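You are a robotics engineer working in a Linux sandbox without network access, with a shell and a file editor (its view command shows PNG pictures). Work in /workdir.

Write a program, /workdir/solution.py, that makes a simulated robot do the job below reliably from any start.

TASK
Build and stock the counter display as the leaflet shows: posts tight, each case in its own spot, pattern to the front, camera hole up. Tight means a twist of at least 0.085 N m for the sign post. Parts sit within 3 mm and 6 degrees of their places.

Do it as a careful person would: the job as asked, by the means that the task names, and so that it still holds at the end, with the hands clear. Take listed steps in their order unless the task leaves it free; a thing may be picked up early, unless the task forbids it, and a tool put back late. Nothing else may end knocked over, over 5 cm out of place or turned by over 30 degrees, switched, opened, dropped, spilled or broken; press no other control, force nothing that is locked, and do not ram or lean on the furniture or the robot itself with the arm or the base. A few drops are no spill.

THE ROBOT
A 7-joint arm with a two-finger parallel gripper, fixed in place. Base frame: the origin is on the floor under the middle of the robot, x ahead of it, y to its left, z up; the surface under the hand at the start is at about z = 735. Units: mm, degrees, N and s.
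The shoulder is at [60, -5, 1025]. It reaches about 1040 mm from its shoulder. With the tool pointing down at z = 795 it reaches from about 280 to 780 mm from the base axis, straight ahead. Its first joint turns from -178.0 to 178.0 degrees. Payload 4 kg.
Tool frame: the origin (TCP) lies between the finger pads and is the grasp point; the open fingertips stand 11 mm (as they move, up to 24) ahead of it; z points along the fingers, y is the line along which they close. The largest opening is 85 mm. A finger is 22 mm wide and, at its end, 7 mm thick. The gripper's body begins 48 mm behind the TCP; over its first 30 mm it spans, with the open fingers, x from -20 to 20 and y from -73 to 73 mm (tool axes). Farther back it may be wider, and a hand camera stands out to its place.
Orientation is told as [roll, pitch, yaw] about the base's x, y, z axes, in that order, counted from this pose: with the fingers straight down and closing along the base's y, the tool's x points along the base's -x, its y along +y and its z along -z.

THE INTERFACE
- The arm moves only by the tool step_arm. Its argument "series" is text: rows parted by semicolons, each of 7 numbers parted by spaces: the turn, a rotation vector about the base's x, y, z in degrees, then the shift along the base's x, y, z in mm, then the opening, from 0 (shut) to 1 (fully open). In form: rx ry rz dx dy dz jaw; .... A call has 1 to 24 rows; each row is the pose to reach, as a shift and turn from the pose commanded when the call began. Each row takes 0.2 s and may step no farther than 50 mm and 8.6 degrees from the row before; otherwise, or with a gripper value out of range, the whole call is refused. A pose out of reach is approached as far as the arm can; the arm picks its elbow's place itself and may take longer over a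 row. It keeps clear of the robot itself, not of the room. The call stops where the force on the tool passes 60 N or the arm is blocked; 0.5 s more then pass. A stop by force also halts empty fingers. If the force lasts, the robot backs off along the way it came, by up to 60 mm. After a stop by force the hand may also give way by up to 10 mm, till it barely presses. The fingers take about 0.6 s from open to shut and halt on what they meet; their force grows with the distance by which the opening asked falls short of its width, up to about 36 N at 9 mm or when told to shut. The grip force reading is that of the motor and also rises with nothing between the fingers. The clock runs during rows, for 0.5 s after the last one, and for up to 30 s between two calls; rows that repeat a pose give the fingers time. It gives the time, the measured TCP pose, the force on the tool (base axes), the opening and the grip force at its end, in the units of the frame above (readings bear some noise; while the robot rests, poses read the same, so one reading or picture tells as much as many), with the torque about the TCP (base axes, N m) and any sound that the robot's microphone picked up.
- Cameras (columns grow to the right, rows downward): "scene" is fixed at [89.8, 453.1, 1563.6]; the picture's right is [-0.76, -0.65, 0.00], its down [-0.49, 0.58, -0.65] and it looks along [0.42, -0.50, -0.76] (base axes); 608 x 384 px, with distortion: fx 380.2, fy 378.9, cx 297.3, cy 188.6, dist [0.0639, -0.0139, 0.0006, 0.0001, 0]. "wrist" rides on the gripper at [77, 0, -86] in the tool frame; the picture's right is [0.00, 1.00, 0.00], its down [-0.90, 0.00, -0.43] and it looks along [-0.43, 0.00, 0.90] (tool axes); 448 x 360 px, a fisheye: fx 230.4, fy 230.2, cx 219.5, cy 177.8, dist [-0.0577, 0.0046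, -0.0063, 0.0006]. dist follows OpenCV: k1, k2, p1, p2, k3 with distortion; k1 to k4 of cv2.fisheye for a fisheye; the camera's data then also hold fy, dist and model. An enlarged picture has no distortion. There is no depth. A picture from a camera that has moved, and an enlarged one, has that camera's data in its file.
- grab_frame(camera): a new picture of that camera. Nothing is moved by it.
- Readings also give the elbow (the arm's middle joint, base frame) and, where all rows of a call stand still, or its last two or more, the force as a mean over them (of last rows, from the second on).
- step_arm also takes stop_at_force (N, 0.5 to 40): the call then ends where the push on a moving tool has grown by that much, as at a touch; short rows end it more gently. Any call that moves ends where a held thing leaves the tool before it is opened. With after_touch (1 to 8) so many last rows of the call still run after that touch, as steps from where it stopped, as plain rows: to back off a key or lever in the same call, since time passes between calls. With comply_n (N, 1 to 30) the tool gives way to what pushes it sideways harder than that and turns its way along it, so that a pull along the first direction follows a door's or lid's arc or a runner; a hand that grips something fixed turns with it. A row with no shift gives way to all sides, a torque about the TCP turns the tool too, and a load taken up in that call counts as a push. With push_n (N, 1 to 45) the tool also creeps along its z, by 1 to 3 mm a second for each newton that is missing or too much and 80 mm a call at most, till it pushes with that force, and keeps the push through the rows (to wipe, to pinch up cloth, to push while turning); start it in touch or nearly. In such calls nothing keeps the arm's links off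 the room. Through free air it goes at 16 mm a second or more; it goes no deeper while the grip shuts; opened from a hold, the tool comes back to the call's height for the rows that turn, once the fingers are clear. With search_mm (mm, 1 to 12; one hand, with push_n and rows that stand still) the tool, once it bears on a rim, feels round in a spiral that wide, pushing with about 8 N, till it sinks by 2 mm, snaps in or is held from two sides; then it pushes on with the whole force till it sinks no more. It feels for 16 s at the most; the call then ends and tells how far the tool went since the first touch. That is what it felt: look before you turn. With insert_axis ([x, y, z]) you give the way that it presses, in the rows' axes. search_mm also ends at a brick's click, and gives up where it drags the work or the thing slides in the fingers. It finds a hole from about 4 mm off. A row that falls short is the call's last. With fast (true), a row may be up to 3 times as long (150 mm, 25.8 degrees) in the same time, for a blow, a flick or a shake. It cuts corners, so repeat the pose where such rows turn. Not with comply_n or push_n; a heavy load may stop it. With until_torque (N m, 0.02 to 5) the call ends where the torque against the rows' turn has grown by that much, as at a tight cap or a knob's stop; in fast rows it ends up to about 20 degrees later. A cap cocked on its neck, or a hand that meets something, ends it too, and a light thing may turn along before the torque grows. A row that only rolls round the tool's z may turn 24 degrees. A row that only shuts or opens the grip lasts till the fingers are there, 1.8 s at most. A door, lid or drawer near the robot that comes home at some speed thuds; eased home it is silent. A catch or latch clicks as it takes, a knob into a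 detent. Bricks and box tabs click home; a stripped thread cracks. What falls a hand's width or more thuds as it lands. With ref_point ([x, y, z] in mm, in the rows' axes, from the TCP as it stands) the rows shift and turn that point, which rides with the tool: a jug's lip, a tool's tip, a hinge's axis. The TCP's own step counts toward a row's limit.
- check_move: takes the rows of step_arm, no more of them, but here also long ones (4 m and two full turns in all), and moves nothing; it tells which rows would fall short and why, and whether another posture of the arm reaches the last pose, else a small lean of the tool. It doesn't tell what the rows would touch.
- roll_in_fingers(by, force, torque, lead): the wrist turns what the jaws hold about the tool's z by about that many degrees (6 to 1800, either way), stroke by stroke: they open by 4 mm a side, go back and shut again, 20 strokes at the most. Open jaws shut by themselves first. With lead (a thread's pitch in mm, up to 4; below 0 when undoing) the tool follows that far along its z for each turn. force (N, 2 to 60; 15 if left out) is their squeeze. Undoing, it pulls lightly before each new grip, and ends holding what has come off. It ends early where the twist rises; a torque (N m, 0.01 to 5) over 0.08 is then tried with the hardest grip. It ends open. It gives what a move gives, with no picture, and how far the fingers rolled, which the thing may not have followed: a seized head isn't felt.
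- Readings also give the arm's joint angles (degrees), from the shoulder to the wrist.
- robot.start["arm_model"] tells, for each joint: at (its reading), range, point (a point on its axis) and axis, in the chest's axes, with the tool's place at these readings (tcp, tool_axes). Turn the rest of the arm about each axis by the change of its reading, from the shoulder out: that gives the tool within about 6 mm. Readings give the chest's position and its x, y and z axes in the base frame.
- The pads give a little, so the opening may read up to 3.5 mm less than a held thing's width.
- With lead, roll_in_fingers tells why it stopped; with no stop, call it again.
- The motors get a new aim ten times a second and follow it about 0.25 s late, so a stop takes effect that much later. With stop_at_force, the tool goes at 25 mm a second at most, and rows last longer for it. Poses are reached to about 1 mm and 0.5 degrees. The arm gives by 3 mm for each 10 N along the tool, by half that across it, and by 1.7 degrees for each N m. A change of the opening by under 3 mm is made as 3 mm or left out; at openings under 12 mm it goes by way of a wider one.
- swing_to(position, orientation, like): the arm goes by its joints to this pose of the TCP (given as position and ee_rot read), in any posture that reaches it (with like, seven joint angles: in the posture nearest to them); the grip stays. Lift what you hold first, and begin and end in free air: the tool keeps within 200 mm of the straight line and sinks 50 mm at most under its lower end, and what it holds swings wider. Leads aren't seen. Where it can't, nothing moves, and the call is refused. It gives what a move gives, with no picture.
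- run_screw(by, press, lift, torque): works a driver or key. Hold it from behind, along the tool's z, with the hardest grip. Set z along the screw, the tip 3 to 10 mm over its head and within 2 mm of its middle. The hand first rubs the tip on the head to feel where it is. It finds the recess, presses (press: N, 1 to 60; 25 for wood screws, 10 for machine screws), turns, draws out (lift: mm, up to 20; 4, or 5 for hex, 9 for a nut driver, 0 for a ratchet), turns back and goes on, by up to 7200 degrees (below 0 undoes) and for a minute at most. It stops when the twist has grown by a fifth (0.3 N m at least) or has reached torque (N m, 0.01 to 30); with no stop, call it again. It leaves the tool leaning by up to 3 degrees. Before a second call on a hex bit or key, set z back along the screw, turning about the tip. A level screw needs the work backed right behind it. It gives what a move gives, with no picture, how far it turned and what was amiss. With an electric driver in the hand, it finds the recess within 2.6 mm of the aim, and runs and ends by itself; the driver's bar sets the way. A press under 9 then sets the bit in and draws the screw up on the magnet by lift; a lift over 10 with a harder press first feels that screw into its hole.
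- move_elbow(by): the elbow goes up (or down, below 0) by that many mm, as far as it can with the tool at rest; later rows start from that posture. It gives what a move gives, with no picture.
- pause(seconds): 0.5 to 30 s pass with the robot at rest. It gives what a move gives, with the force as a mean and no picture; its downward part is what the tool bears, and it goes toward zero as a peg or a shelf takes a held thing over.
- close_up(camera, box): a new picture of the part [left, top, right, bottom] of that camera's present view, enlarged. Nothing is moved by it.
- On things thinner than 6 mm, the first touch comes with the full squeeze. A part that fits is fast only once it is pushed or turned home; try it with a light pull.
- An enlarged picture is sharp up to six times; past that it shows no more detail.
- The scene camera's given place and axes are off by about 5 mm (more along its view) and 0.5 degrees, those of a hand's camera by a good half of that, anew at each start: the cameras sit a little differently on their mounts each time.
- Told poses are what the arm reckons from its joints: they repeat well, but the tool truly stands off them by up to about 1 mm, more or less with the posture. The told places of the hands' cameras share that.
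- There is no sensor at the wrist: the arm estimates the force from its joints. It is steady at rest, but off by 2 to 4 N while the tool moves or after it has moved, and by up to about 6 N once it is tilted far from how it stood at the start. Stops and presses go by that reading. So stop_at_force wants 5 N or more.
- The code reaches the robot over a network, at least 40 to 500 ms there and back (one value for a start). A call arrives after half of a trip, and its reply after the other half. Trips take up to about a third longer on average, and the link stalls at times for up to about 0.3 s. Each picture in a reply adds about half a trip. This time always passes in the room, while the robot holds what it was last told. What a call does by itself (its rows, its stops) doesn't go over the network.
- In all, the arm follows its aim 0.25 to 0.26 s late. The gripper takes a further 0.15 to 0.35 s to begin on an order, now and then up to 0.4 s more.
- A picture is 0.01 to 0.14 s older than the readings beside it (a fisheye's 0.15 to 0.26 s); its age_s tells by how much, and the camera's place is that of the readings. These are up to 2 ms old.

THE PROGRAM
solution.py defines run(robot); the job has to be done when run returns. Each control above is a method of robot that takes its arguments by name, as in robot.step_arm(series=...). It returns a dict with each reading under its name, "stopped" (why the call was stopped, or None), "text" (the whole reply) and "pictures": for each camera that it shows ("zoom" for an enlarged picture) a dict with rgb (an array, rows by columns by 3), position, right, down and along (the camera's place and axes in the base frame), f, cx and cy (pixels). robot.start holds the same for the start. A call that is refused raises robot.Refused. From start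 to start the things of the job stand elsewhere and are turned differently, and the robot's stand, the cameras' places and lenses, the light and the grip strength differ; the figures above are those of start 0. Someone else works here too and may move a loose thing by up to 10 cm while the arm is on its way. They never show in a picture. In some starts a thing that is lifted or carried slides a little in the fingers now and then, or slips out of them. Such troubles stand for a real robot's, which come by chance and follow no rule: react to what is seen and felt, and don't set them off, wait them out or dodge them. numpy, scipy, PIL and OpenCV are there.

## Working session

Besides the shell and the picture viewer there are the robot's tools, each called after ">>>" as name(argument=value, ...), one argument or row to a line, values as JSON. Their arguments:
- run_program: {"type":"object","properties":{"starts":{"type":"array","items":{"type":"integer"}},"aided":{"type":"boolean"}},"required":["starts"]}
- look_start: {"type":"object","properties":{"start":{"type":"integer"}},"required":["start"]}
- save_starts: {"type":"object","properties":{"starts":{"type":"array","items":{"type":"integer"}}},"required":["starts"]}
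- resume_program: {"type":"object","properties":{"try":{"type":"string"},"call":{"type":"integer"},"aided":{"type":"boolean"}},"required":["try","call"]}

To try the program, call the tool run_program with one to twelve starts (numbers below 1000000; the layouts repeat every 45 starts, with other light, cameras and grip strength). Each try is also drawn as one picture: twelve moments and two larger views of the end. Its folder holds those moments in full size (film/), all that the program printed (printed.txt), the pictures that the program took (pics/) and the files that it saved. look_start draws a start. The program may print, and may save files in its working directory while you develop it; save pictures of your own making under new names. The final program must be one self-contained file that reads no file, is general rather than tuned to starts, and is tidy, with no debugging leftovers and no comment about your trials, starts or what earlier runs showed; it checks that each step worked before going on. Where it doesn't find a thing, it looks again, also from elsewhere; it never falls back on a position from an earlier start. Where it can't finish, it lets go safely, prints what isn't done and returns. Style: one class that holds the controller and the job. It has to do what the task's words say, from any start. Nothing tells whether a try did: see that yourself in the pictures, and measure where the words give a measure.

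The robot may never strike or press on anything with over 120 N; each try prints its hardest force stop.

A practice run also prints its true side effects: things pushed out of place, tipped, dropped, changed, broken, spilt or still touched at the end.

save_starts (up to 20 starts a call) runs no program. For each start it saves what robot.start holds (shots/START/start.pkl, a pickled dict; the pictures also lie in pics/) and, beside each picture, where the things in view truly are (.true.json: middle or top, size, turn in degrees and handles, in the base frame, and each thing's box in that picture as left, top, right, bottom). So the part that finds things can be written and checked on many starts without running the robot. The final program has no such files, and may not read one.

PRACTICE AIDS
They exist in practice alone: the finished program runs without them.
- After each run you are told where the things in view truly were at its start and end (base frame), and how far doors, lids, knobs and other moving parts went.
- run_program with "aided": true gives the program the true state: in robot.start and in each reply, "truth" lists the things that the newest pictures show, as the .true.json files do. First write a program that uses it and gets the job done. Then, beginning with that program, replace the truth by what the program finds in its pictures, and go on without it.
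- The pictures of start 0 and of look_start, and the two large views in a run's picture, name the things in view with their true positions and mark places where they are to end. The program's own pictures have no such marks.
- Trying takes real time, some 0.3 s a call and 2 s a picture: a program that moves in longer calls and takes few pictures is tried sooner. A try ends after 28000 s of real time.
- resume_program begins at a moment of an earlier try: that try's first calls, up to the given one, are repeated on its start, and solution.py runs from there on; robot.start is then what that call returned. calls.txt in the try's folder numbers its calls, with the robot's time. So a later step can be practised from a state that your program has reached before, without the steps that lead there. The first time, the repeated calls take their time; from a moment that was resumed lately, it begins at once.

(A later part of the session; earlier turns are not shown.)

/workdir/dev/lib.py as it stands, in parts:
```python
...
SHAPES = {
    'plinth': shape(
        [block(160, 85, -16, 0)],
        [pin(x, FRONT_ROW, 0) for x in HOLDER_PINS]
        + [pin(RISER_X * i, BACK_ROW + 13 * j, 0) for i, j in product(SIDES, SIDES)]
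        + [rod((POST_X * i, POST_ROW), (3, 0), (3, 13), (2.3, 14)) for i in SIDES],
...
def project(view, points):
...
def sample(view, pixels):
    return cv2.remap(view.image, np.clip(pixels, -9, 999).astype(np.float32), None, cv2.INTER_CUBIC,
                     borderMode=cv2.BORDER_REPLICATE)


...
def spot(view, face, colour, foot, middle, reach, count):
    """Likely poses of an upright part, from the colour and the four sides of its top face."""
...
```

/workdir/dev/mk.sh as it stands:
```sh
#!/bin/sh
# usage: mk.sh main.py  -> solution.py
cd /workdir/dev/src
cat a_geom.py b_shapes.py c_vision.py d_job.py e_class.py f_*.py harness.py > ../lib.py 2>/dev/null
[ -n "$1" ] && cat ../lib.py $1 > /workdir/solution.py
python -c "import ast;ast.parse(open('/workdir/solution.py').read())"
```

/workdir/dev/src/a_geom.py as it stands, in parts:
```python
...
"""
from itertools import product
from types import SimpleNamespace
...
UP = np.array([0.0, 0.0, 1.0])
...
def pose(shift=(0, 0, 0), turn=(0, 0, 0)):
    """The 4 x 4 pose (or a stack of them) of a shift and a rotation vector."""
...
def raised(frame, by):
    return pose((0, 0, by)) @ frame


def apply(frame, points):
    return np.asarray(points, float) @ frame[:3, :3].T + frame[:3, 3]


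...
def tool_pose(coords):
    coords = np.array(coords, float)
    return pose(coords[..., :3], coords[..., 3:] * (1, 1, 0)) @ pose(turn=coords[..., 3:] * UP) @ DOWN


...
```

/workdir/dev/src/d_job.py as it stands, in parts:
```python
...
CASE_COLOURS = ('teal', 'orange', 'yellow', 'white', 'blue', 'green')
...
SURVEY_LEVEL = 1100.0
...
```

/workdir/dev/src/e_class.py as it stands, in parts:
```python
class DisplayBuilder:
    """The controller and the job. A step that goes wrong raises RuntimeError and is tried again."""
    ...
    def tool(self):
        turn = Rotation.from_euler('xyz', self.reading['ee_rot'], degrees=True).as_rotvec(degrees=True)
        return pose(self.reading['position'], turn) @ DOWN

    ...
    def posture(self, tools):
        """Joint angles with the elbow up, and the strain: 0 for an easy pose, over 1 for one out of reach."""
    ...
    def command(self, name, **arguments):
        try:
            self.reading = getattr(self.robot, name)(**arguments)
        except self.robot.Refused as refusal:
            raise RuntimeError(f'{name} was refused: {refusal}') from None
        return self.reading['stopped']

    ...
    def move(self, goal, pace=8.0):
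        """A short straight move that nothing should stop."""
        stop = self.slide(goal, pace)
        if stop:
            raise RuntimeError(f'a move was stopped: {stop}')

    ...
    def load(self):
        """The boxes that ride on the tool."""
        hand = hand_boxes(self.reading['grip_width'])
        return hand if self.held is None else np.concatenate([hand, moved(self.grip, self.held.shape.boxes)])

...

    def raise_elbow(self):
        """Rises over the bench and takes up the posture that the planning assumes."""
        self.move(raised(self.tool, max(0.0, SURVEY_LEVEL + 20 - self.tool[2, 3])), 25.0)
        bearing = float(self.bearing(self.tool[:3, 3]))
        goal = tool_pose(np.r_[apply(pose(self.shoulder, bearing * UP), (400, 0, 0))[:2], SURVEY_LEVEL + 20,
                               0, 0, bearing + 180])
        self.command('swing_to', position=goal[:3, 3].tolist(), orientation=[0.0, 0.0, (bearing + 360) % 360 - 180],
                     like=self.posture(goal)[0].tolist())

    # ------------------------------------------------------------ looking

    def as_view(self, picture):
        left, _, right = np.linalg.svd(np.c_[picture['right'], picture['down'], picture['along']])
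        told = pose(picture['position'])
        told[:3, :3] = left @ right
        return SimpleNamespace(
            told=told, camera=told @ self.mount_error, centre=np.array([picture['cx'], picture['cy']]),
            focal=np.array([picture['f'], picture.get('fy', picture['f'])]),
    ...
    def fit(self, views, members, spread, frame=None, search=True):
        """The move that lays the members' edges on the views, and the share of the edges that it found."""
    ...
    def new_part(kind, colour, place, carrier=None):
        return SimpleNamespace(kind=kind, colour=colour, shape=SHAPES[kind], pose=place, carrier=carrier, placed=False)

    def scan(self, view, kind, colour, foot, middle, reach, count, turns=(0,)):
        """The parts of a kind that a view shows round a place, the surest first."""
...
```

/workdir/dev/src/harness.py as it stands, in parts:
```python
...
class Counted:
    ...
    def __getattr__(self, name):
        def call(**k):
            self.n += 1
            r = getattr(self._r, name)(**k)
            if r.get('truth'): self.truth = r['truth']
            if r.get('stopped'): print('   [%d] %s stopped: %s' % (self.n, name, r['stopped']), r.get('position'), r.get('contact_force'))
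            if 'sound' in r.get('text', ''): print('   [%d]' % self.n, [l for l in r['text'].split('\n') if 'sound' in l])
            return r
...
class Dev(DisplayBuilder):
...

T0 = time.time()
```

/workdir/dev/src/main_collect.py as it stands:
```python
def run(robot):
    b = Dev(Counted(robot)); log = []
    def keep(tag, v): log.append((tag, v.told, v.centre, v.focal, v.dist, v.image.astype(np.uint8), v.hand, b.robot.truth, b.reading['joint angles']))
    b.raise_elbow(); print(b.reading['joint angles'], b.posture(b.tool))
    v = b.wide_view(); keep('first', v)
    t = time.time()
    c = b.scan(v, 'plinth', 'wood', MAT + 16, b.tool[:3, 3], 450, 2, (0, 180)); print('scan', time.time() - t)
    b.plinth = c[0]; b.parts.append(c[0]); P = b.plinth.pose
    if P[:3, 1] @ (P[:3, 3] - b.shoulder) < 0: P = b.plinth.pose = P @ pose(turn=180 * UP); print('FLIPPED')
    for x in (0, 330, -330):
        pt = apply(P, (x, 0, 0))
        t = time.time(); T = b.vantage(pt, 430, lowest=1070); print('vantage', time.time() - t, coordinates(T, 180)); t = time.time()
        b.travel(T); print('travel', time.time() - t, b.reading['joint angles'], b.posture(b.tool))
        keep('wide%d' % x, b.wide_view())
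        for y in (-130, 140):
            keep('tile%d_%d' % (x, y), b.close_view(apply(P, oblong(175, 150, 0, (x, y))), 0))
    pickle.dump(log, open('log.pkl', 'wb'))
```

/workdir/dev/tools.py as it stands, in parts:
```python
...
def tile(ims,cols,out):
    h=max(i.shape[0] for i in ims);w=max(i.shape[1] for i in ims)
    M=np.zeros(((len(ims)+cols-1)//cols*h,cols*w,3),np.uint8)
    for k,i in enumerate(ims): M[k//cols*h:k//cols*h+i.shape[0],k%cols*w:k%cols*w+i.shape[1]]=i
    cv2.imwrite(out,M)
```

```bash
cd /workdir; python - <<'E'
import pickle,json,numpy as np
for s in range(20):
    d=pickle.load(open(f'shots/{s}/start.pkl','rb'))
    p=d['position']; print(s,p,'az %.0f'%np.degrees(np.arctan2(p[1],p[0]-60)),d['joint angles'],d['elbow'])
E
cat runs/008_start4/calls.txt
```

```text
0 [441.5, 199.9, 1048.3] az 28 [0.2, 21.6, -39.7, 84.5, 13.9, 78.8, 139.4] [210.9, -5.9, 1416.9]
1 [61.9, 371.2, 1119.3] az 90 [88.3, 7.8, -1.5, 84.6, 0.2, 87.6, 90.4] [67.0, 57.0, 1442.1]
2 [174.0, 425.7, 1084.3] az 75 [75.4, 17.7, 0.7, 78.1, -0.2, 84.2, 105.4] [96.9, 122.0, 1426.2]
3 [482.4, 249.7, 1045.1] az 31 [16.4, 27.4, -23.3, 73.2, 10.6, 81.6, 141.0] [245.0, 49.1, 1400.0]
4 [24.1, 375.3, 1068.0] az 95 [95.0, 9.4, -0.4, 92.1, 0.1, 78.5, 84.6] [59.0, 69.0, 1440.1]
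5 [342.1, 156.0, 1137.6] az 29 [16.8, 1.5, -12.3, 88.3, 0.3, 90.3, 151.0] [71.0, -1.8, 1444.8]
6 [353.7, 241.2, 1099.4] az 39 [26.5, 9.9, -15.5, 86.1, 2.6, 84.3, 138.0] [126.1, 27.0, 1440.1]
7 [449.6, 23.7, 1039.4] az 3 [-47.4, 36.3, -86.5, 92.4, 36.4, 85.9, 138.8] [217.0, -188.0, 1367.0]
8 [455.0, 297.7, 1069.7] az 37 [31.6, 25.9, -8.9, 69.0, 3.9, 85.3, 140.1] [218.0, 90.8, 1403.9]
9 [457.8, -38.1, 1094.3] az -5 [49.0, 32.6, 93.9, 85.7, -32.6, 95.7, -138.1] [221.1, 167.0, 1376.0]
10 [71.5, 421.3, 1053.1] az 88 [87.3, 15.8, -1.2, 86.5, 0.3, 77.7, 91.4] [70.9, 114.0, 1430.1]
11 [455.3, -297.4, 1037.6] az -37 [-23.2, 26.6, 22.8, 74.9, -10.1, 80.3, -134.4] [233.0, -80.0, 1399.9]
12 [367.1, 277.1, 1042.3] az 42 [36.0, 15.4, -7.8, 89.4, 2.1, 75.4, 136.0] [153.1, 61.0, 1431.2]
13 [544.1, 136.1, 1069.6] az 16 [-9.2, 33.9, -48.4, 66.1, 24.6, 89.9, 146.1] [285.9, -43.9, 1377.0]
14 [376.4, 7.0, 1142.5] az 1 [-112.1, -27.4, -71.8, 87.2, -26.6, 100.9, -142.7] [126.0, 188.1, 1396.0]
15 [439.1, -137.6, 1134.3] az -20 [3.2, 12.7, 31.0, 77.2, -6.5, 91.8, -153.1] [156.1, -0.9, 1435.0]
16 [411.8, 89.3, 1143.2] az 14 [-16.1, 9.3, -36.7, 80.4, 5.6, 92.3, 159.8] [120.1, -24.0, 1441.0]
17 [445.2, 311.4, 1042.5] az 39 [35.3, 26.4, -5.8, 72.9, 2.6, 80.9, 139.1] [214.9, 103.2, 1402.0]
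18 [267.2, 265.0, 1132.8] az 52 [51.3, 3.0, -0.5, 87.5, 0.0, 89.5, 128.1] [78.1, 14.1, 1445.3]
19 [422.7, 181.3, 1103.3] az 27 [-4.3, 17.0, -42.6, 80.4, 11.4, 86.9, 142.3] [178.1, -16.0, 1428.1]
1 2.3 s step_arm
```

```bash
cd /workdir/dev/src && python - <<'E'
import re
s=open('e_class.py').read()
a=s.index('    def raise_elbow'); b=s.index('    # ------------------------------------------------------------ looking')
s=s[:a]+'''    def raise_elbow(self):
        """Rises over the bench and takes up the posture that the planning assumes."""
        self.move(raised(self.tool, max(0.0, SURVEY_LEVEL + 20 - self.tool[2, 3])), 25.0)
        bearing = float(self.bearing(self.tool[:3, 3]))
        for aside, reach, roll in product((0, 20, -20), (400, 450), (0, 60, -60, 120, -120)):
            if abs(self.reading['joint angles'][2]) < 20 and self.reading['joint angles'][1] > 0:
                return
            place = apply(pose(self.shoulder, (bearing + aside) * UP), (reach, 0, SURVEY_LEVEL + 20 - self.shoulder[2]))
            yaw = (bearing + aside + roll) % 360 - 180
            with suppress(RuntimeError):
                self.command('swing_to', position=place.tolist(), orientation=[0.0, 0.0, yaw],
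                             like=self.posture(tool_pose((*place, 0, 0, yaw)))[0].tolist())

'''+s[b:]
open('e_class.py','w').write(s)
s=open('a_geom.py').read()
s=s.replace('from itertools import product','from contextlib import suppress\nfrom itertools import product')
open('a_geom.py','w').write(s)
s=open('harness.py').read()
s=s.replace("T0 = time.time()\n","""T0 = time.time()
import builtins
say = builtins.print


def print(*a, **k):
    with open('log.txt', 'a') as f: say(*a, file=f)
""")
s=s.replace("            r = getattr(self._r, name)(**k)\n","""            try: r = getattr(self._r, name)(**k)
            except self.Refused as e:
                self.n -= 1; print('   refused', name, e, {a: b for a, b in k.items() if a != 'series'}); raise
""")
open('harness.py','w').write(s)
s=open('main_collect.py').read()
s=s.replace("b = Dev(Counted(robot));","b = Dev(Counted(robot)); b.draw = False;")
open('main_collect.py','w').write(s)
E
../mk.sh main_collect.py
```

```text
(no output)
```

>>> run_program(
  starts=[4,14,7,9,17],
)

```text
start 4: the program ran to its end; ended at 26 s after 22 calls; force stops 0; side effects: none; picture: runs/009_start4/film.png
truly, at the start (base frame, mm): display plinth middle [444.0, 317.0, 756.0], turned -33.0 degrees; white riser middle [566.0, -40.0, 774.0], turned 56.0 degrees; white riser middle [483.0, -26.0, 774.0], turned 63.0 degrees; display shelf middle [329.0, 194.0, 749.0], turned -45.0 degrees; header sign middle [697.0, 60.0, 782.0], turned 45.0 degrees; yellow price card middle [562.0, 88.0, 770.0], turned -45.0 degrees; red offer card middle [598.0, 124.0, 770.0], turned -45.0 degrees; purple case holder middle [148.0, 354.0, 754.0], turned -45.0 degrees; teal wave phone case middle [158.0, 553.0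, 822.0], turned -45.0 degrees; purple case holder middle [184.0, 389.0, 754.0], turned -45.0 degrees; orange dotted phone case middle [51.0, 447.0, 822.0], turned -45.0 degrees; purple case holder middle [219.0, 424.0, 754.0], turned -45.0 degrees; yellow star phone case middle [193.0, 589.0, 822.0], turned -45.0 degrees; purple case holder middle [255.0, 460.0, 754.0], turned -45.0 degrees; white heart phone case middle [87.0, 483.0, 822.0], turned -45.0 degrees; purple case holder middle [290.0, 495.0, 754.0], turned -45.0 degrees
truly, at the end (base frame, mm): display plinth middle [444.0, 317.0, 756.0], turned -33.0 degrees; white riser middle [566.0, -40.0, 774.0], turned 56.0 degrees; white riser middle [483.0, -26.0, 774.0], turned 63.0 degrees; display shelf middle [329.0, 194.0, 749.0], turned -45.0 degrees; header sign middle [697.0, 60.0, 782.0], turned 45.0 degrees; yellow price card middle [562.0, 88.0, 770.0], turned -45.0 degrees; red offer card middle [598.0, 124.0, 770.0], turned -45.0 degrees; purple case holder middle [148.0, 354.0, 754.0], turned -45.0 degrees; teal wave phone case middle [158.0, 553.0, 822.0], turned -45.0 degrees; purple case holder middle [184.0, 389.0, 754.0], turned -45.0 degrees; orange dotted phone case middle [51.0, 447.0, 822.0], turned -45.0 degrees; purple case holder middle [219.0, 424.0, 754.0], turned -45.0 degrees; yellow star phone case middle [193.0, 589.0, 822.0], turned -45.0 degrees; purple case holder middle [255.0, 460.0, 754.0], turned -45.0 degrees; white heart phone case middle [87.0, 483.0, 822.0], turned -45.0 degrees; purple case holder middle [290.0, 495.0, 754.0], turned -45.0 degrees

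start 14: the program ran to its end; ended at 25 s after 16 calls; force stops 0; side effects: none; picture: runs/009_start14/film.png
truly, at the start (base frame, mm): display plinth middle [480.0, 279.0, 756.0], turned -45.0 degrees; white riser middle [583.0, -59.0, 774.0], turned 154.0 degrees; white riser middle [524.0, -36.0, 774.0], turned 110.0 degrees; display shelf middle [370.0, 170.0, 749.0], turned -45.0 degrees; header sign middle [738.0, 35.0, 782.0], turned 45.0 degrees; yellow price card middle [604.0, 63.0, 770.0], turned -45.0 degrees; red offer card middle [639.0, 99.0, 770.0], turned -45.0 degrees; purple case holder middle [197.0, 334.0, 754.0], turned 131.0 degrees; teal wave phone case middle [200.0, 529.0, 822.0], turned -45.0 degrees; purple case holder middle [226.0, 365.0, 754.0], turned -45.0 degrees; orange dotted phone case middle [94.0, 423.0, 822.0], turned -45.0 degrees; purple case holder middle [261.0, 400.0, 754.0], turned -45.0 degrees; yellow star phone case middle [235.0, 564.0, 822.0], turned -45.0 degrees; purple case holder middle [297.0, 435.0, 754.0], turned -45.0 degrees; white heart phone case middle [129.0, 459.0, 822.0], turned -45.0 degrees; purple case holder middle [574.0, 463.0, 748.0], turned 161.0 degrees
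truly, at the end (base frame, mm): display plinth middle [480.0, 279.0, 756.0], turned -45.0 degrees; white riser middle [583.0, -59.0, 774.0], turned 154.0 degrees; white riser middle [524.0, -36.0, 774.0], turned 110.0 degrees; display shelf middle [370.0, 170.0, 749.0], turned -45.0 degrees; header sign middle [738.0, 35.0, 782.0], turned 45.0 degrees; yellow price card middle [604.0, 63.0, 770.0], turned -45.0 degrees; red offer card middle [639.0, 99.0, 770.0], turned -45.0 degrees; purple case holder middle [197.0, 334.0, 754.0], turned 131.0 degrees; teal wave phone case middle [200.0, 529.0, 822.0], turned -45.0 degrees; purple case holder middle [226.0, 365.0, 754.0], turned -45.0 degrees; orange dotted phone case middle [94.0, 423.0, 822.0], turned -45.0 degrees; purple case holder middle [261.0, 400.0, 754.0], turned -45.0 degrees; yellow star phone case middle [235.0, 564.0, 822.0], turned -45.0 degrees; purple case holder middle [297.0, 435.0, 754.0], turned -45.0 degrees; white heart phone case middle [129.0, 459.0, 822.0], turned -45.0 degrees; purple case holder middle [574.0, 463.0, 748.0], turned 161.0 degrees

start 7: the program ran to its end; ended at 24 s after 16 calls; force stops 0; side effects: none; picture: runs/009_start7/film.png
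truly, at the start (base frame, mm): display plinth middle [475.0, -145.0, 756.0], turned -90.0 degrees; white riser middle [273.0, -449.0, 774.0], turned 24.0 degrees; white riser middle [286.0, -385.0, 774.0], turned 9.0 degrees; display shelf middle [320.0, -145.0, 749.0], turned -90.0 degrees; header sign middle [485.0, -500.0, 782.0], turned 0.0 degrees; yellow price card middle [410.0, -385.0, 770.0], turned -90.0 degrees; red offer card middle [460.0, -385.0, 770.0], turned -90.0 degrees; purple case holder middle [305.0, 95.0, 754.0], turned -90.0 degrees; teal wave phone case middle [453.0, 230.0, 822.0], turned -90.0 degrees; purple case holder middle [355.0, 95.0, 754.0], turned -90.0 degrees; orange dotted phone case middle [303.0, 230.0, 822.0], turned -90.0 degrees; purple case holder middle [405.0, 95.0, 754.0], turned -90.0 degrees; yellow star phone case middle [503.0, 230.0, 822.0], turned -90.0 degrees; purple case holder middle [455.0, 95.0, 754.0], turned -90.0 degrees; white heart phone case middle [353.0, 230.0, 822.0], turned -90.0 degrees; purple case holder middle [690.0, -26.0, 748.0], turned 62.0 degrees
truly, at the end (base frame, mm): display plinth middle [475.0, -145.0, 756.0], turned -90.0 degrees; white riser middle [273.0, -449.0, 774.0], turned 24.0 degrees; white riser middle [286.0, -385.0, 774.0], turned 9.0 degrees; display shelf middle [320.0, -145.0, 749.0], turned -90.0 degrees; header sign middle [485.0, -500.0, 782.0], turned 0.0 degrees; yellow price card middle [410.0, -385.0, 770.0], turned -90.0 degrees; red offer card middle [460.0, -385.0, 770.0], turned -90.0 degrees; purple case holder middle [305.0, 95.0, 754.0], turned -90.0 degrees; teal wave phone case middle [453.0, 230.0, 822.0], turned -90.0 degrees; purple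 case holder middle [355.0, 95.0, 754.0], turned -90.0 degrees; orange dotted phone case middle [303.0, 230.0, 822.0], turned -90.0 degrees; purple case holder middle [405.0, 95.0, 754.0], turned -90.0 degrees; yellow star phone case middle [503.0, 230.0, 822.0], turned -90.0 degrees; purple case holder middle [455.0, 95.0, 754.0], turned -90.0 degrees; white heart phone case middle [353.0, 230.0, 822.0], turned -90.0 degrees; purple case holder middle [690.0, -26.0, 748.0], turned 62.0 degrees

start 9: the program ran to its end; ended at 23 s after 16 calls; force stops 0; side effects: none; picture: runs/009_start9/film.png
truly, at the start (base frame, mm): display plinth middle [483.0, 45.0, 756.0], turned -90.0 degrees; white riser middle [278.0, -253.0, 774.0], turned 179.0 degrees; white riser middle [325.0, -273.0, 774.0], turned 96.0 degrees; display shelf middle [328.0, 46.0, 749.0], turned -90.0 degrees; header sign middle [490.0, -310.0, 782.0], turned 0.0 degrees; yellow price card middle [416.0, -194.0, 770.0], turned -90.0 degrees; red offer card middle [466.0, -195.0, 770.0], turned -90.0 degrees; purple case holder middle [314.0, 286.0, 754.0], turned -90.0 degrees; teal wave phone case middle [463.0, 420.0, 822.0], turned -90.0 degrees; purple case holder middle [364.0, 286.0, 754.0], turned -90.0 degrees; orange dotted phone case middle [313.0, 421.0, 822.0], turned -90.0 degrees; purple case holder middle [414.0, 286.0, 754.0], turned -90.0 degrees; yellow star phone case middle [513.0, 420.0, 822.0], turned -90.0 degrees; purple case holder middle [464.0, 285.0, 754.0], turned -90.0 degrees; white heart phone case middle [363.0, 421.0, 822.0], turned -90.0 degrees; purple case holder middle [514.0, 285.0, 754.0], turned -90.0 degrees
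truly, at the end (base frame, mm): display plinth middle [483.0, 45.0, 756.0], turned -90.0 degrees; white riser middle [278.0, -253.0, 774.0], turned 179.0 degrees; white riser middle [325.0, -273.0, 774.0], turned 96.0 degrees; display shelf middle [328.0, 46.0, 749.0], turned -90.0 degrees; header sign middle [490.0, -310.0, 782.0], turned 0.0 degrees; yellow price card middle [416.0, -194.0, 770.0], turned -90.0 degrees; red offer card middle [466.0, -195.0, 770.0], turned -90.0 degrees; purple case holder middle [314.0, 286.0, 754.0], turned -90.0 degrees; teal wave phone case middle [463.0, 420.0, 822.0], turned -90.0 degrees; purple case holder middle [364.0, 286.0, 754.0], turned -90.0 degrees; orange dotted phone case middle [313.0, 421.0, 822.0], turned -90.0 degrees; purple case holder middle [414.0, 286.0, 754.0], turned -90.0 degrees; yellow star phone case middle [513.0, 420.0, 822.0], turned -90.0 degrees; purple case holder middle [464.0, 285.0, 754.0], turned -90.0 degrees; white heart phone case middle [363.0, 421.0, 822.0], turned -90.0 degrees; purple case holder middle [514.0, 285.0, 754.0], turned -90.0 degrees

start 17: the program ran to its end; ended at 15 s after 14 calls; force stops 0; side effects: none; picture: runs/009_start17/film.png
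truly, at the start (base frame, mm): display plinth middle [475.0, -95.0, 756.0], turned -90.0 degrees; white riser middle [272.0, -364.0, 774.0], turned -174.0 degrees; white riser middle [351.0, -363.0, 774.0], turned 164.0 degrees; display shelf middle [327.0, -124.0, 749.0], turned -97.0 degrees; header sign middle [485.0, -450.0, 782.0], turned 0.0 degrees; yellow price card middle [410.0, -335.0, 770.0], turned -90.0 degrees; red offer card middle [460.0, -335.0, 770.0], turned -90.0 degrees; purple case holder middle [305.0, 145.0, 754.0], turned -90.0 degrees; teal wave phone case middle [453.0, 280.0, 822.0], turned -90.0 degrees; purple case holder middle [355.0, 145.0, 754.0], turned -90.0 degrees; orange dotted phone case middle [303.0, 280.0, 822.0], turned -90.0 degrees; purple case holder middle [405.0, 145.0, 754.0], turned -90.0 degrees; yellow star phone case middle [503.0, 280.0, 822.0], turned -90.0 degrees; purple case holder middle [455.0, 145.0, 754.0], turned -90.0 degrees; white heart phone case middle [353.0, 280.0, 822.0], turned -90.0 degrees; purple case holder middle [682.0, 102.0, 748.0], turned 14.0 degrees
truly, at the end (base frame, mm): display plinth middle [475.0, -95.0, 756.0], turned -90.0 degrees; white riser middle [272.0, -364.0, 774.0], turned -174.0 degrees; white riser middle [351.0, -363.0, 774.0], turned 164.0 degrees; display shelf middle [327.0, -124.0, 749.0], turned -97.0 degrees; header sign middle [485.0, -450.0, 782.0], turned 0.0 degrees; yellow price card middle [410.0, -335.0, 770.0], turned -90.0 degrees; red offer card middle [460.0, -335.0, 770.0], turned -90.0 degrees; purple case holder middle [305.0, 145.0, 754.0], turned -90.0 degrees; teal wave phone case middle [453.0, 280.0, 822.0], turned -90.0 degrees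; purple case holder middle [355.0, 145.0, 754.0], turned -90.0 degrees; orange dotted phone case middle [303.0, 280.0, 822.0], turned -90.0 degrees; purple case holder middle [405.0, 145.0, 754.0], turned -90.0 degrees; yellow star phone case middle [503.0, 280.0, 822.0], turned -90.0 degrees; purple case holder middle [455.0, 145.0, 754.0], turned -90.0 degrees; white heart phone case middle [353.0, 280.0, 822.0], turned -90.0 degrees; purple case holder middle [682.0, 102.0, 748.0], turned 14.0 degrees
```

```bash
cd /workdir/dev && cat > t1.py <<'E'
import lib,pickle,glob,cv2,numpy as np,time,builtins
from lib import *
from types import SimpleNamespace as S
print=builtins.print
def views(run):
    out={}
    for tag,told,c,f,dist,img,hand,truth,j in pickle.load(open(run+'/log.pkl','rb')):
        out[tag]=S(told=told,camera=told,centre=c,focal=f,dist=dist,image=img.astype(np.float32),hand=hand,truth=truth)
    return out
if __name__=='__main__':
    from tools import tile
    ims=[]
    for run in ('../runs/009_start4','../runs/009_start9','../runs/008_start15'):
        V=views(run)
        for t in ('wide330','wide-330','tile330_-130','tile-330_140'): ims.append(V[t].image.astype(np.uint8)[:,:,::-1])
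    tile(ims,4,'../tmp/a.png')
E
python t1.py; cat ../runs/009_start14/log.txt ../runs/009_start7/log.txt| grep -v "fit#"
```

```text
[0.0, 11.8, -1.1, 79.4, 0.0, 88.7, 0.1] (array([ 1.11, 11.79,  0.  , 79.51,  0.  , 88.7 ,  0.1 ]), np.float64(0.0))
scan 1.1155335903167725
vantage 0.01691889762878418 [ 464.55  274.25 1090.59    0.     -0.    210.  ]
travel 0.6854555606842041 [26.0, 25.3, -14.0, 66.6, 6.2, 88.8, -8.9] (array([34.4 , 24.54,  0.  , 66.88,  0.  , 88.59, -4.4 ]), np.float64(0.0))
vantage 0.01808953285217285 [ 689.25   49.04 1198.57    0.    -20.    180.  ]
travel 0.6940996646881104 [4.0, 33.6, -3.3, 35.2, 4.1, 91.3, -5.6] (array([ 5.24, 33.54,  0.  , 35.2 ,  0.  , 91.24, -4.79]), np.float64(0.05127623802184595))
vantage 0.01773691177368164 [ 237.55  501.68 1094.48    0.     -0.    240.  ]
travel 1.1811692714691162 [59.4, 33.4, -23.9, 54.2, 13.0, 94.7, -18.9] (array([ 70.6 ,  31.47,   0.  ,  54.81,   0.  ,  93.84, -10.8 ]), np.float64(0.0))
[2.3, 11.8, -1.2, 79.6, 0.2, 88.6, 0.0] (array([ 3.42, 11.76,  0.  , 79.62,  0.  , 88.52, -0.02]), np.float64(0.0))
scan 1.1021754741668701
vantage 0.038430213928222656 [ 461.3  -134.22 1091.74    0.     -0.    150.  ]
travel 0.5809826850891113 [-11.0, 15.1, 10.3, 80.4, -2.5, 84.8, -8.8] (array([-18.43,  15.24,   0.  ,  80.13,   0.  ,  84.77, -11.69]), np.float64(0.0))
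vantage 0.01688838005065918 [ 474.66 -445.   1076.22  -20.     -0.     90.  ]
travel 0.7032186985015869 [-24.9, 32.7, 28.8, 62.1, -2.2, 73.2, -41.7] (array([-39.48,  31.61,   0.  ,  61.29,   0.  ,  74.38, -52.7 ]), np.float64(0.0))
vantage 0.018242835998535156 [ 461.9   195.78 1090.34    0.     -0.    150.  ]
travel 1.4974586963653564 [26.5, 18.7, 1.0, 75.7, -0.2, 85.8, -55.8] (array([ 26.02,  18.74,   0.  ,  75.71,   0.  ,  85.85, -56.23]), np.float64(0.0))
```

View /workdir/tmp/a.png

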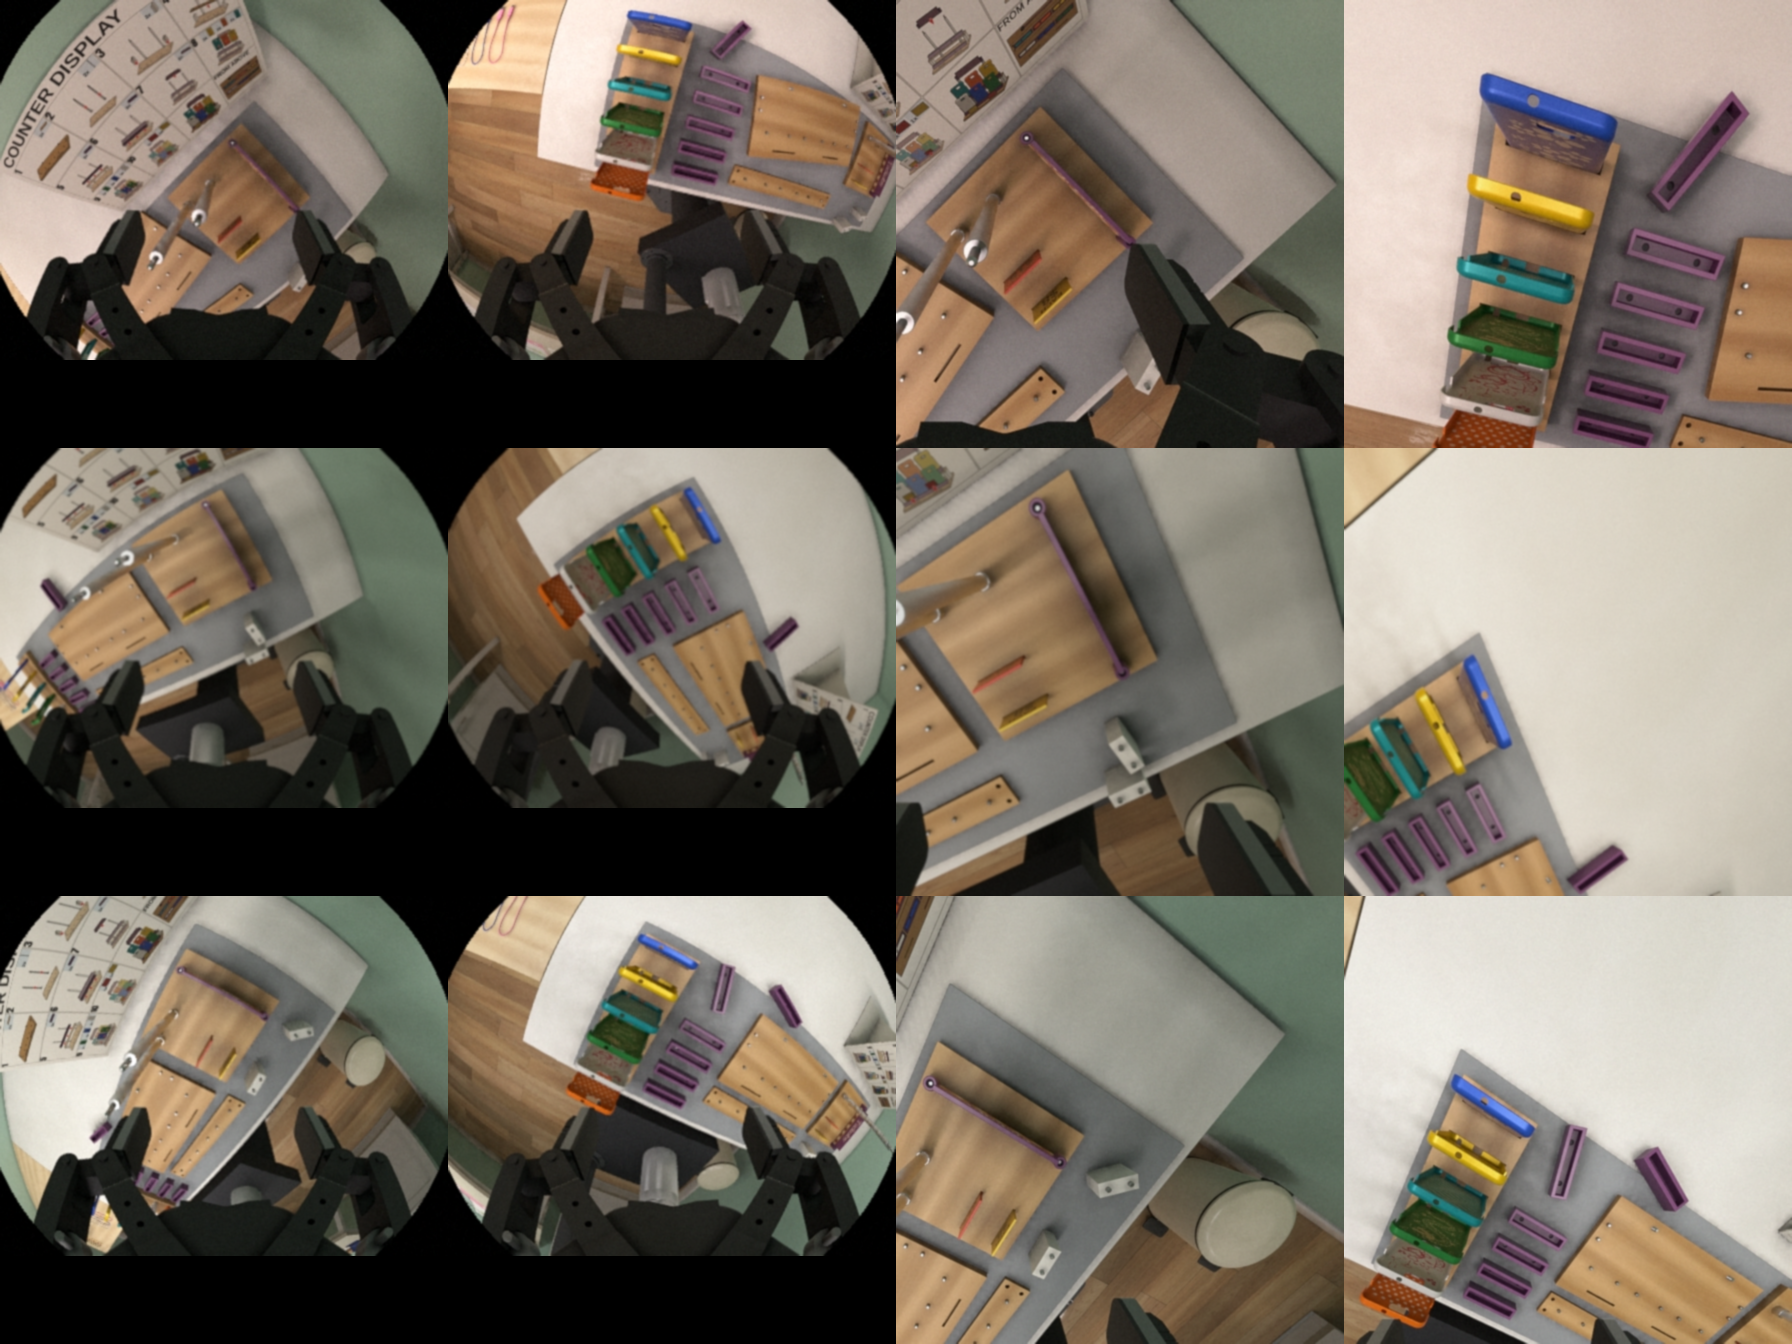

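```bash
cd /workdir/dev && ./mk.sh && cat > t2.py <<'E'
from t1 import *
import sys
lib.print=lambda *a,**k:None
for run in ('009_start4','009_start9','008_start15','008_start11','009_start14','009_start7','009_start17'):
    V=views('../runs/'+run); s=int(run.split('start')[1])
    b=DisplayBuilder(S(start=pickle.load(open(f'../shots/{s}/start.pkl','rb'))))
    b.plinth=b.scan(V['wide0'],'plinth','wood',757,V['wide0'].camera[:3,3],200,2,(0,180))[0]; b.parts.append(b.plinth); P=b.plinth.pose
    g=np.array(list(product(np.linspace(-140,140,15),np.linspace(-55,70,7),[0])))
    c=np.median(sample(V['wide0'],project(V['wide0'],apply(P,g))[None])[0],0); l=np.log(c+8); 
    gain=np.exp(np.array([.23,0,-.33])-(l-l[1])); print('==',run,np.round(l-l[1],2),gain.round(2))
    for v in V.values(): v.image=(v.image*gain).astype(np.float32)
    def cand(tag,kind,col,foot,mid,reach,n):
        out=[]
        for gq in spot(V[tag],SHAPES[kind].face,col,foot,apply(P,mid),reach,n):
            p=b.new_part(kind,col,gq); ch,sh=b.fit([V[tag]],[p],(3,3,3,.7,.7,2.5)); q=inv(P)@ch@gq
            out.append('(%d,%d,%d %.2f)'%(*q[:3,3],sh))
        return ' '.join(out)
    print('tray',cand('wide330','tray','wood',757,(330,0,0),250,3))
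    print('shelf',cand('wide0','shelf','wood',741,(0,-100,0),250,3))
    print('riser',cand('tile330_-130','riser','white',741,(330,-130,0),200,5))
    print('holder',cand('tile-330_-130','holder','purple',741,(-330,-130,0),200,7))
    print('case',' | '.join(c[0]+cand('wide-330','case',c,747,(-330,0,0),250,2) for c in CASE_COLOURS))
E
python t2.py
```

```text
== 009_start4 [ 0.28  0.   -0.34] [0.95 1.   1.01]
tray (294,-66,0 0.96) (87,-53,3 0.39) (0,16,4 0.49)
shelf (-30,-164,-16 0.98) (0,-40,-10 0.56) (0,61,-10 0.63)
riser (422,69,-14 0.44) (215,-19,-11 0.43) (221,-266,-12 0.91) (352,93,-15 0.57) (309,-257,-13 0.00)
holder (-247,-30,-16 0.94) (-236,17,-16 0.97) (-258,-79,-15 0.96) (-226,66,-17 0.99) (-268,-128,-14 0.98) (-221,14,-17 0.80) (-265,-27,-16 0.78)
case t(-369,47,-9 0.99) (-339,45,-10 0.62) | o(-400,-100,-8 0.77) (-400,-92,-7 0.75) | y(-358,93,-12 0.77) (-330,83,-9 0.55) | w(-392,-53,-8 0.91) (-279,-55,-6 0.68) | b(-346,146,-16 0.93) (-316,130,-9 0.60) | g(-381,-2,-8 0.97) (-355,-7,-5 0.69)
== 009_start9 [ 0.23  0.   -0.32] [1.   1.   0.99]
tray (294,8,-3 0.97) (65,20,11 0.83) (300,-345,-5 0.60)
shelf (0,-154,-18 0.97) (0,62,-10 0.60) (0,-47,-10 0.49)
riser (298,-204,-18 0.76) (317,-157,-17 0.91) (312,-173,-18 0.52) (304,-204,-18 0.49) (315,-190,-17 0.44)
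holder (-239,-118,-16 0.97) (-238,-68,-16 0.94) (-239,-168,-17 0.97) (-238,-18,-16 0.96) (-237,31,-16 0.99) (-218,-67,-14 0.74) (-220,-18,-16 0.61)
case t(-374,-17,-8 0.90) (-372,-17,-8 0.89) | o(-375,-165,-10 0.85) (-376,-148,-11 0.55) | y(-373,29,-10 0.72) (-343,29,-8 0.68) | w(-374,-120,-10 0.86) (-280,-84,-12 0.57) | b(-372,83,-13 0.79) | g(-374,-70,-11 0.91) (-373,-69,-10 0.89)
== 008_start15 [ 0.2  0.  -0.3] [1.03 1.   0.97]
tray (294,8,-2 0.95) (-20,-48,3 0.51) (247,-325,3 0.61)
shelf (6,-130,-16 0.99) (0,-61,-9 0.55) (0,61,-10 0.63)
riser (240,-130,-13 0.89) (367,-148,-15 0.96) (365,-139,-9 0.65) (239,-131,-15 0.91) (277,-100,-9 0.46)
holder (-240,-66,-14 0.94) (-240,-115,-12 0.98) (-239,-17,-15 0.95) (-240,-165,-13 0.99) (-230,-17,-15 0.83) (-222,-66,-14 0.75) (-258,-66,-14 0.78)
case t(-374,-17,-4 0.96) (-364,-17,-4 0.69) | o(-373,-161,-3 0.75) (-373,-148,-1 0.63) | y(-374,33,-4 0.83) (-342,33,-5 0.55) | w(-81,-76,-4 0.45) (-376,89,-6 0.71) | b(-375,76,-3 0.91) (-366,77,-4 0.69) | g(-374,-68,-5 0.77) (-360,-72,-7 0.73)
== 008_start11 [ 0.22  0.   -0.33] [1.01 1.   1.  ]
tray (295,9,0 0.97) (239,-341,-4 0.66) (-21,20,10 0.51)
shelf (-1,-154,-18 0.97) (0,-40,-10 0.51) (0,61,-10 0.59)
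riser (210,-189,-15 0.88) (275,-160,-16 0.90) (250,-179,-15 0.43) (245,-166,-14 0.50) (256,-164,-15 0.50)
holder (-240,-118,-16 0.96) (-240,-68,-16 0.93) (-239,-19,-17 0.96) (-240,-169,-17 0.97) (-228,-19,-19 0.79) (-229,-69,-18 0.81) (-263,-19,-19 0.62)
case t(-376,-19,-8 0.89) (-375,-19,-8 0.89) | o(-376,-168,-10 0.72) (-377,-152,-11 0.66) | y(-375,25,-11 0.86) (-349,26,-12 0.85) | w(-378,-125,-11 0.82) (-291,-59,-11 0.65) | b(-375,81,-14 0.88) (-339,81,-7 0.72) | g(-375,-71,-10 0.85) (-375,-71,-10 0.85)
== 009_start14 [ 0.24  0.   -0.31] [0.99 1.   0.98]
tray (295,12,0 0.99) (283,-325,9 0.69) (173,15,3 0.61)
shelf (0,-154,-15 0.98) (0,61,-9 0.65) (0,-37,-9 0.58)
riser (312,-165,-13 0.93) (255,-188,-10 0.92) (311,-150,-10 0.46) (261,-175,-10 0.51) (178,-236,-10 0.47)
holder (-238,-20,-16 0.93) (-238,78,-16 1.00) (-238,-70,-15 0.97) (-238,-119,-13 0.95) (-236,-162,-14 0.98) (-235,-142,-12 0.58) (-216,-20,-12 0.70)
case t(-373,-20,-5 0.96) (-362,-21,-5 0.71) | o(-371,-148,-5 0.64) (-370,-166,-6 0.74) | y(-373,30,-6 0.96) (-349,22,-6 0.72) | w(-100,-124,-4 0.41) (-264,-11,-5 0.58) | b(-371,75,-5 0.89) (-343,75,-5 0.77) | g(-369,-62,-6 0.77) (-360,-62,-7 0.92)
== 009_start7 [ 0.21  0.   -0.28] [1.02 1.   0.95]
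tray (298,13,0 0.97) (102,19,8 0.66) (231,-356,15 0.60)
shelf (0,-154,-16 0.97) (0,-38,-9 0.60) (0,61,-9 0.62)
riser (307,-199,-13 0.81) (244,-185,-11 0.79) (307,-177,-8 0.45) (254,-165,-11 0.33) (283,-170,-11 0.32)
holder (-240,-71,-14 0.99) (-240,-121,-14 0.99) (-240,-22,-16 1.00) (-240,-171,-14 0.94) (-216,-21,-13 0.76) (-263,-21,-13 0.72) (-219,-71,-13 0.71)
case t(-379,-23,-9 0.90) (-359,-23,-5 0.74) | o(-373,-168,-6 0.70) (-369,-149,-1 0.64) | y(-373,29,-7 0.95) (-362,29,-5 0.91) | w(-373,-119,-5 0.75) (-264,-42,-4 0.72) | b(-371,75,-5 0.91) (-363,76,-7 0.78) | g(-378,-76,-8 0.82) (-363,-73,-4 0.69)
== 009_start17 [ 0.23  0.   -0.34] [1.   1.   1.01]
tray (293,11,-2 0.93) (155,-316,-5 0.62) (172,18,6 0.49)
shelf (29,-148,-18 0.82) (0,-42,-9 0.52) (0,61,-9 0.57)
riser (268,-200,-19 0.88) (267,-122,-18 0.90) (266,-182,-15 0.43) (260,-118,-14 0.51) (252,-185,-18 0.46)
holder (-235,-118,-18 0.89) (-236,-68,-16 0.90) (-236,-168,-15 0.95) (-236,-19,-15 0.80) (-219,-68,-15 0.84) (-256,-118,-17 0.77) (-219,-18,-15 0.73)
case t(-368,-19,-5 0.77) (-357,-21,-7 0.79) | o(-362,-146,-7 0.76) (-366,-130,-8 0.70) | y(-368,32,-11 0.89) (-369,16,-5 0.69) | w(-370,-119,-7 0.90) (-406,-115,-10 0.79) | b(-368,82,-13 0.85) | g(-369,-68,-6 0.98) (-359,-68,-6 0.95)
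```

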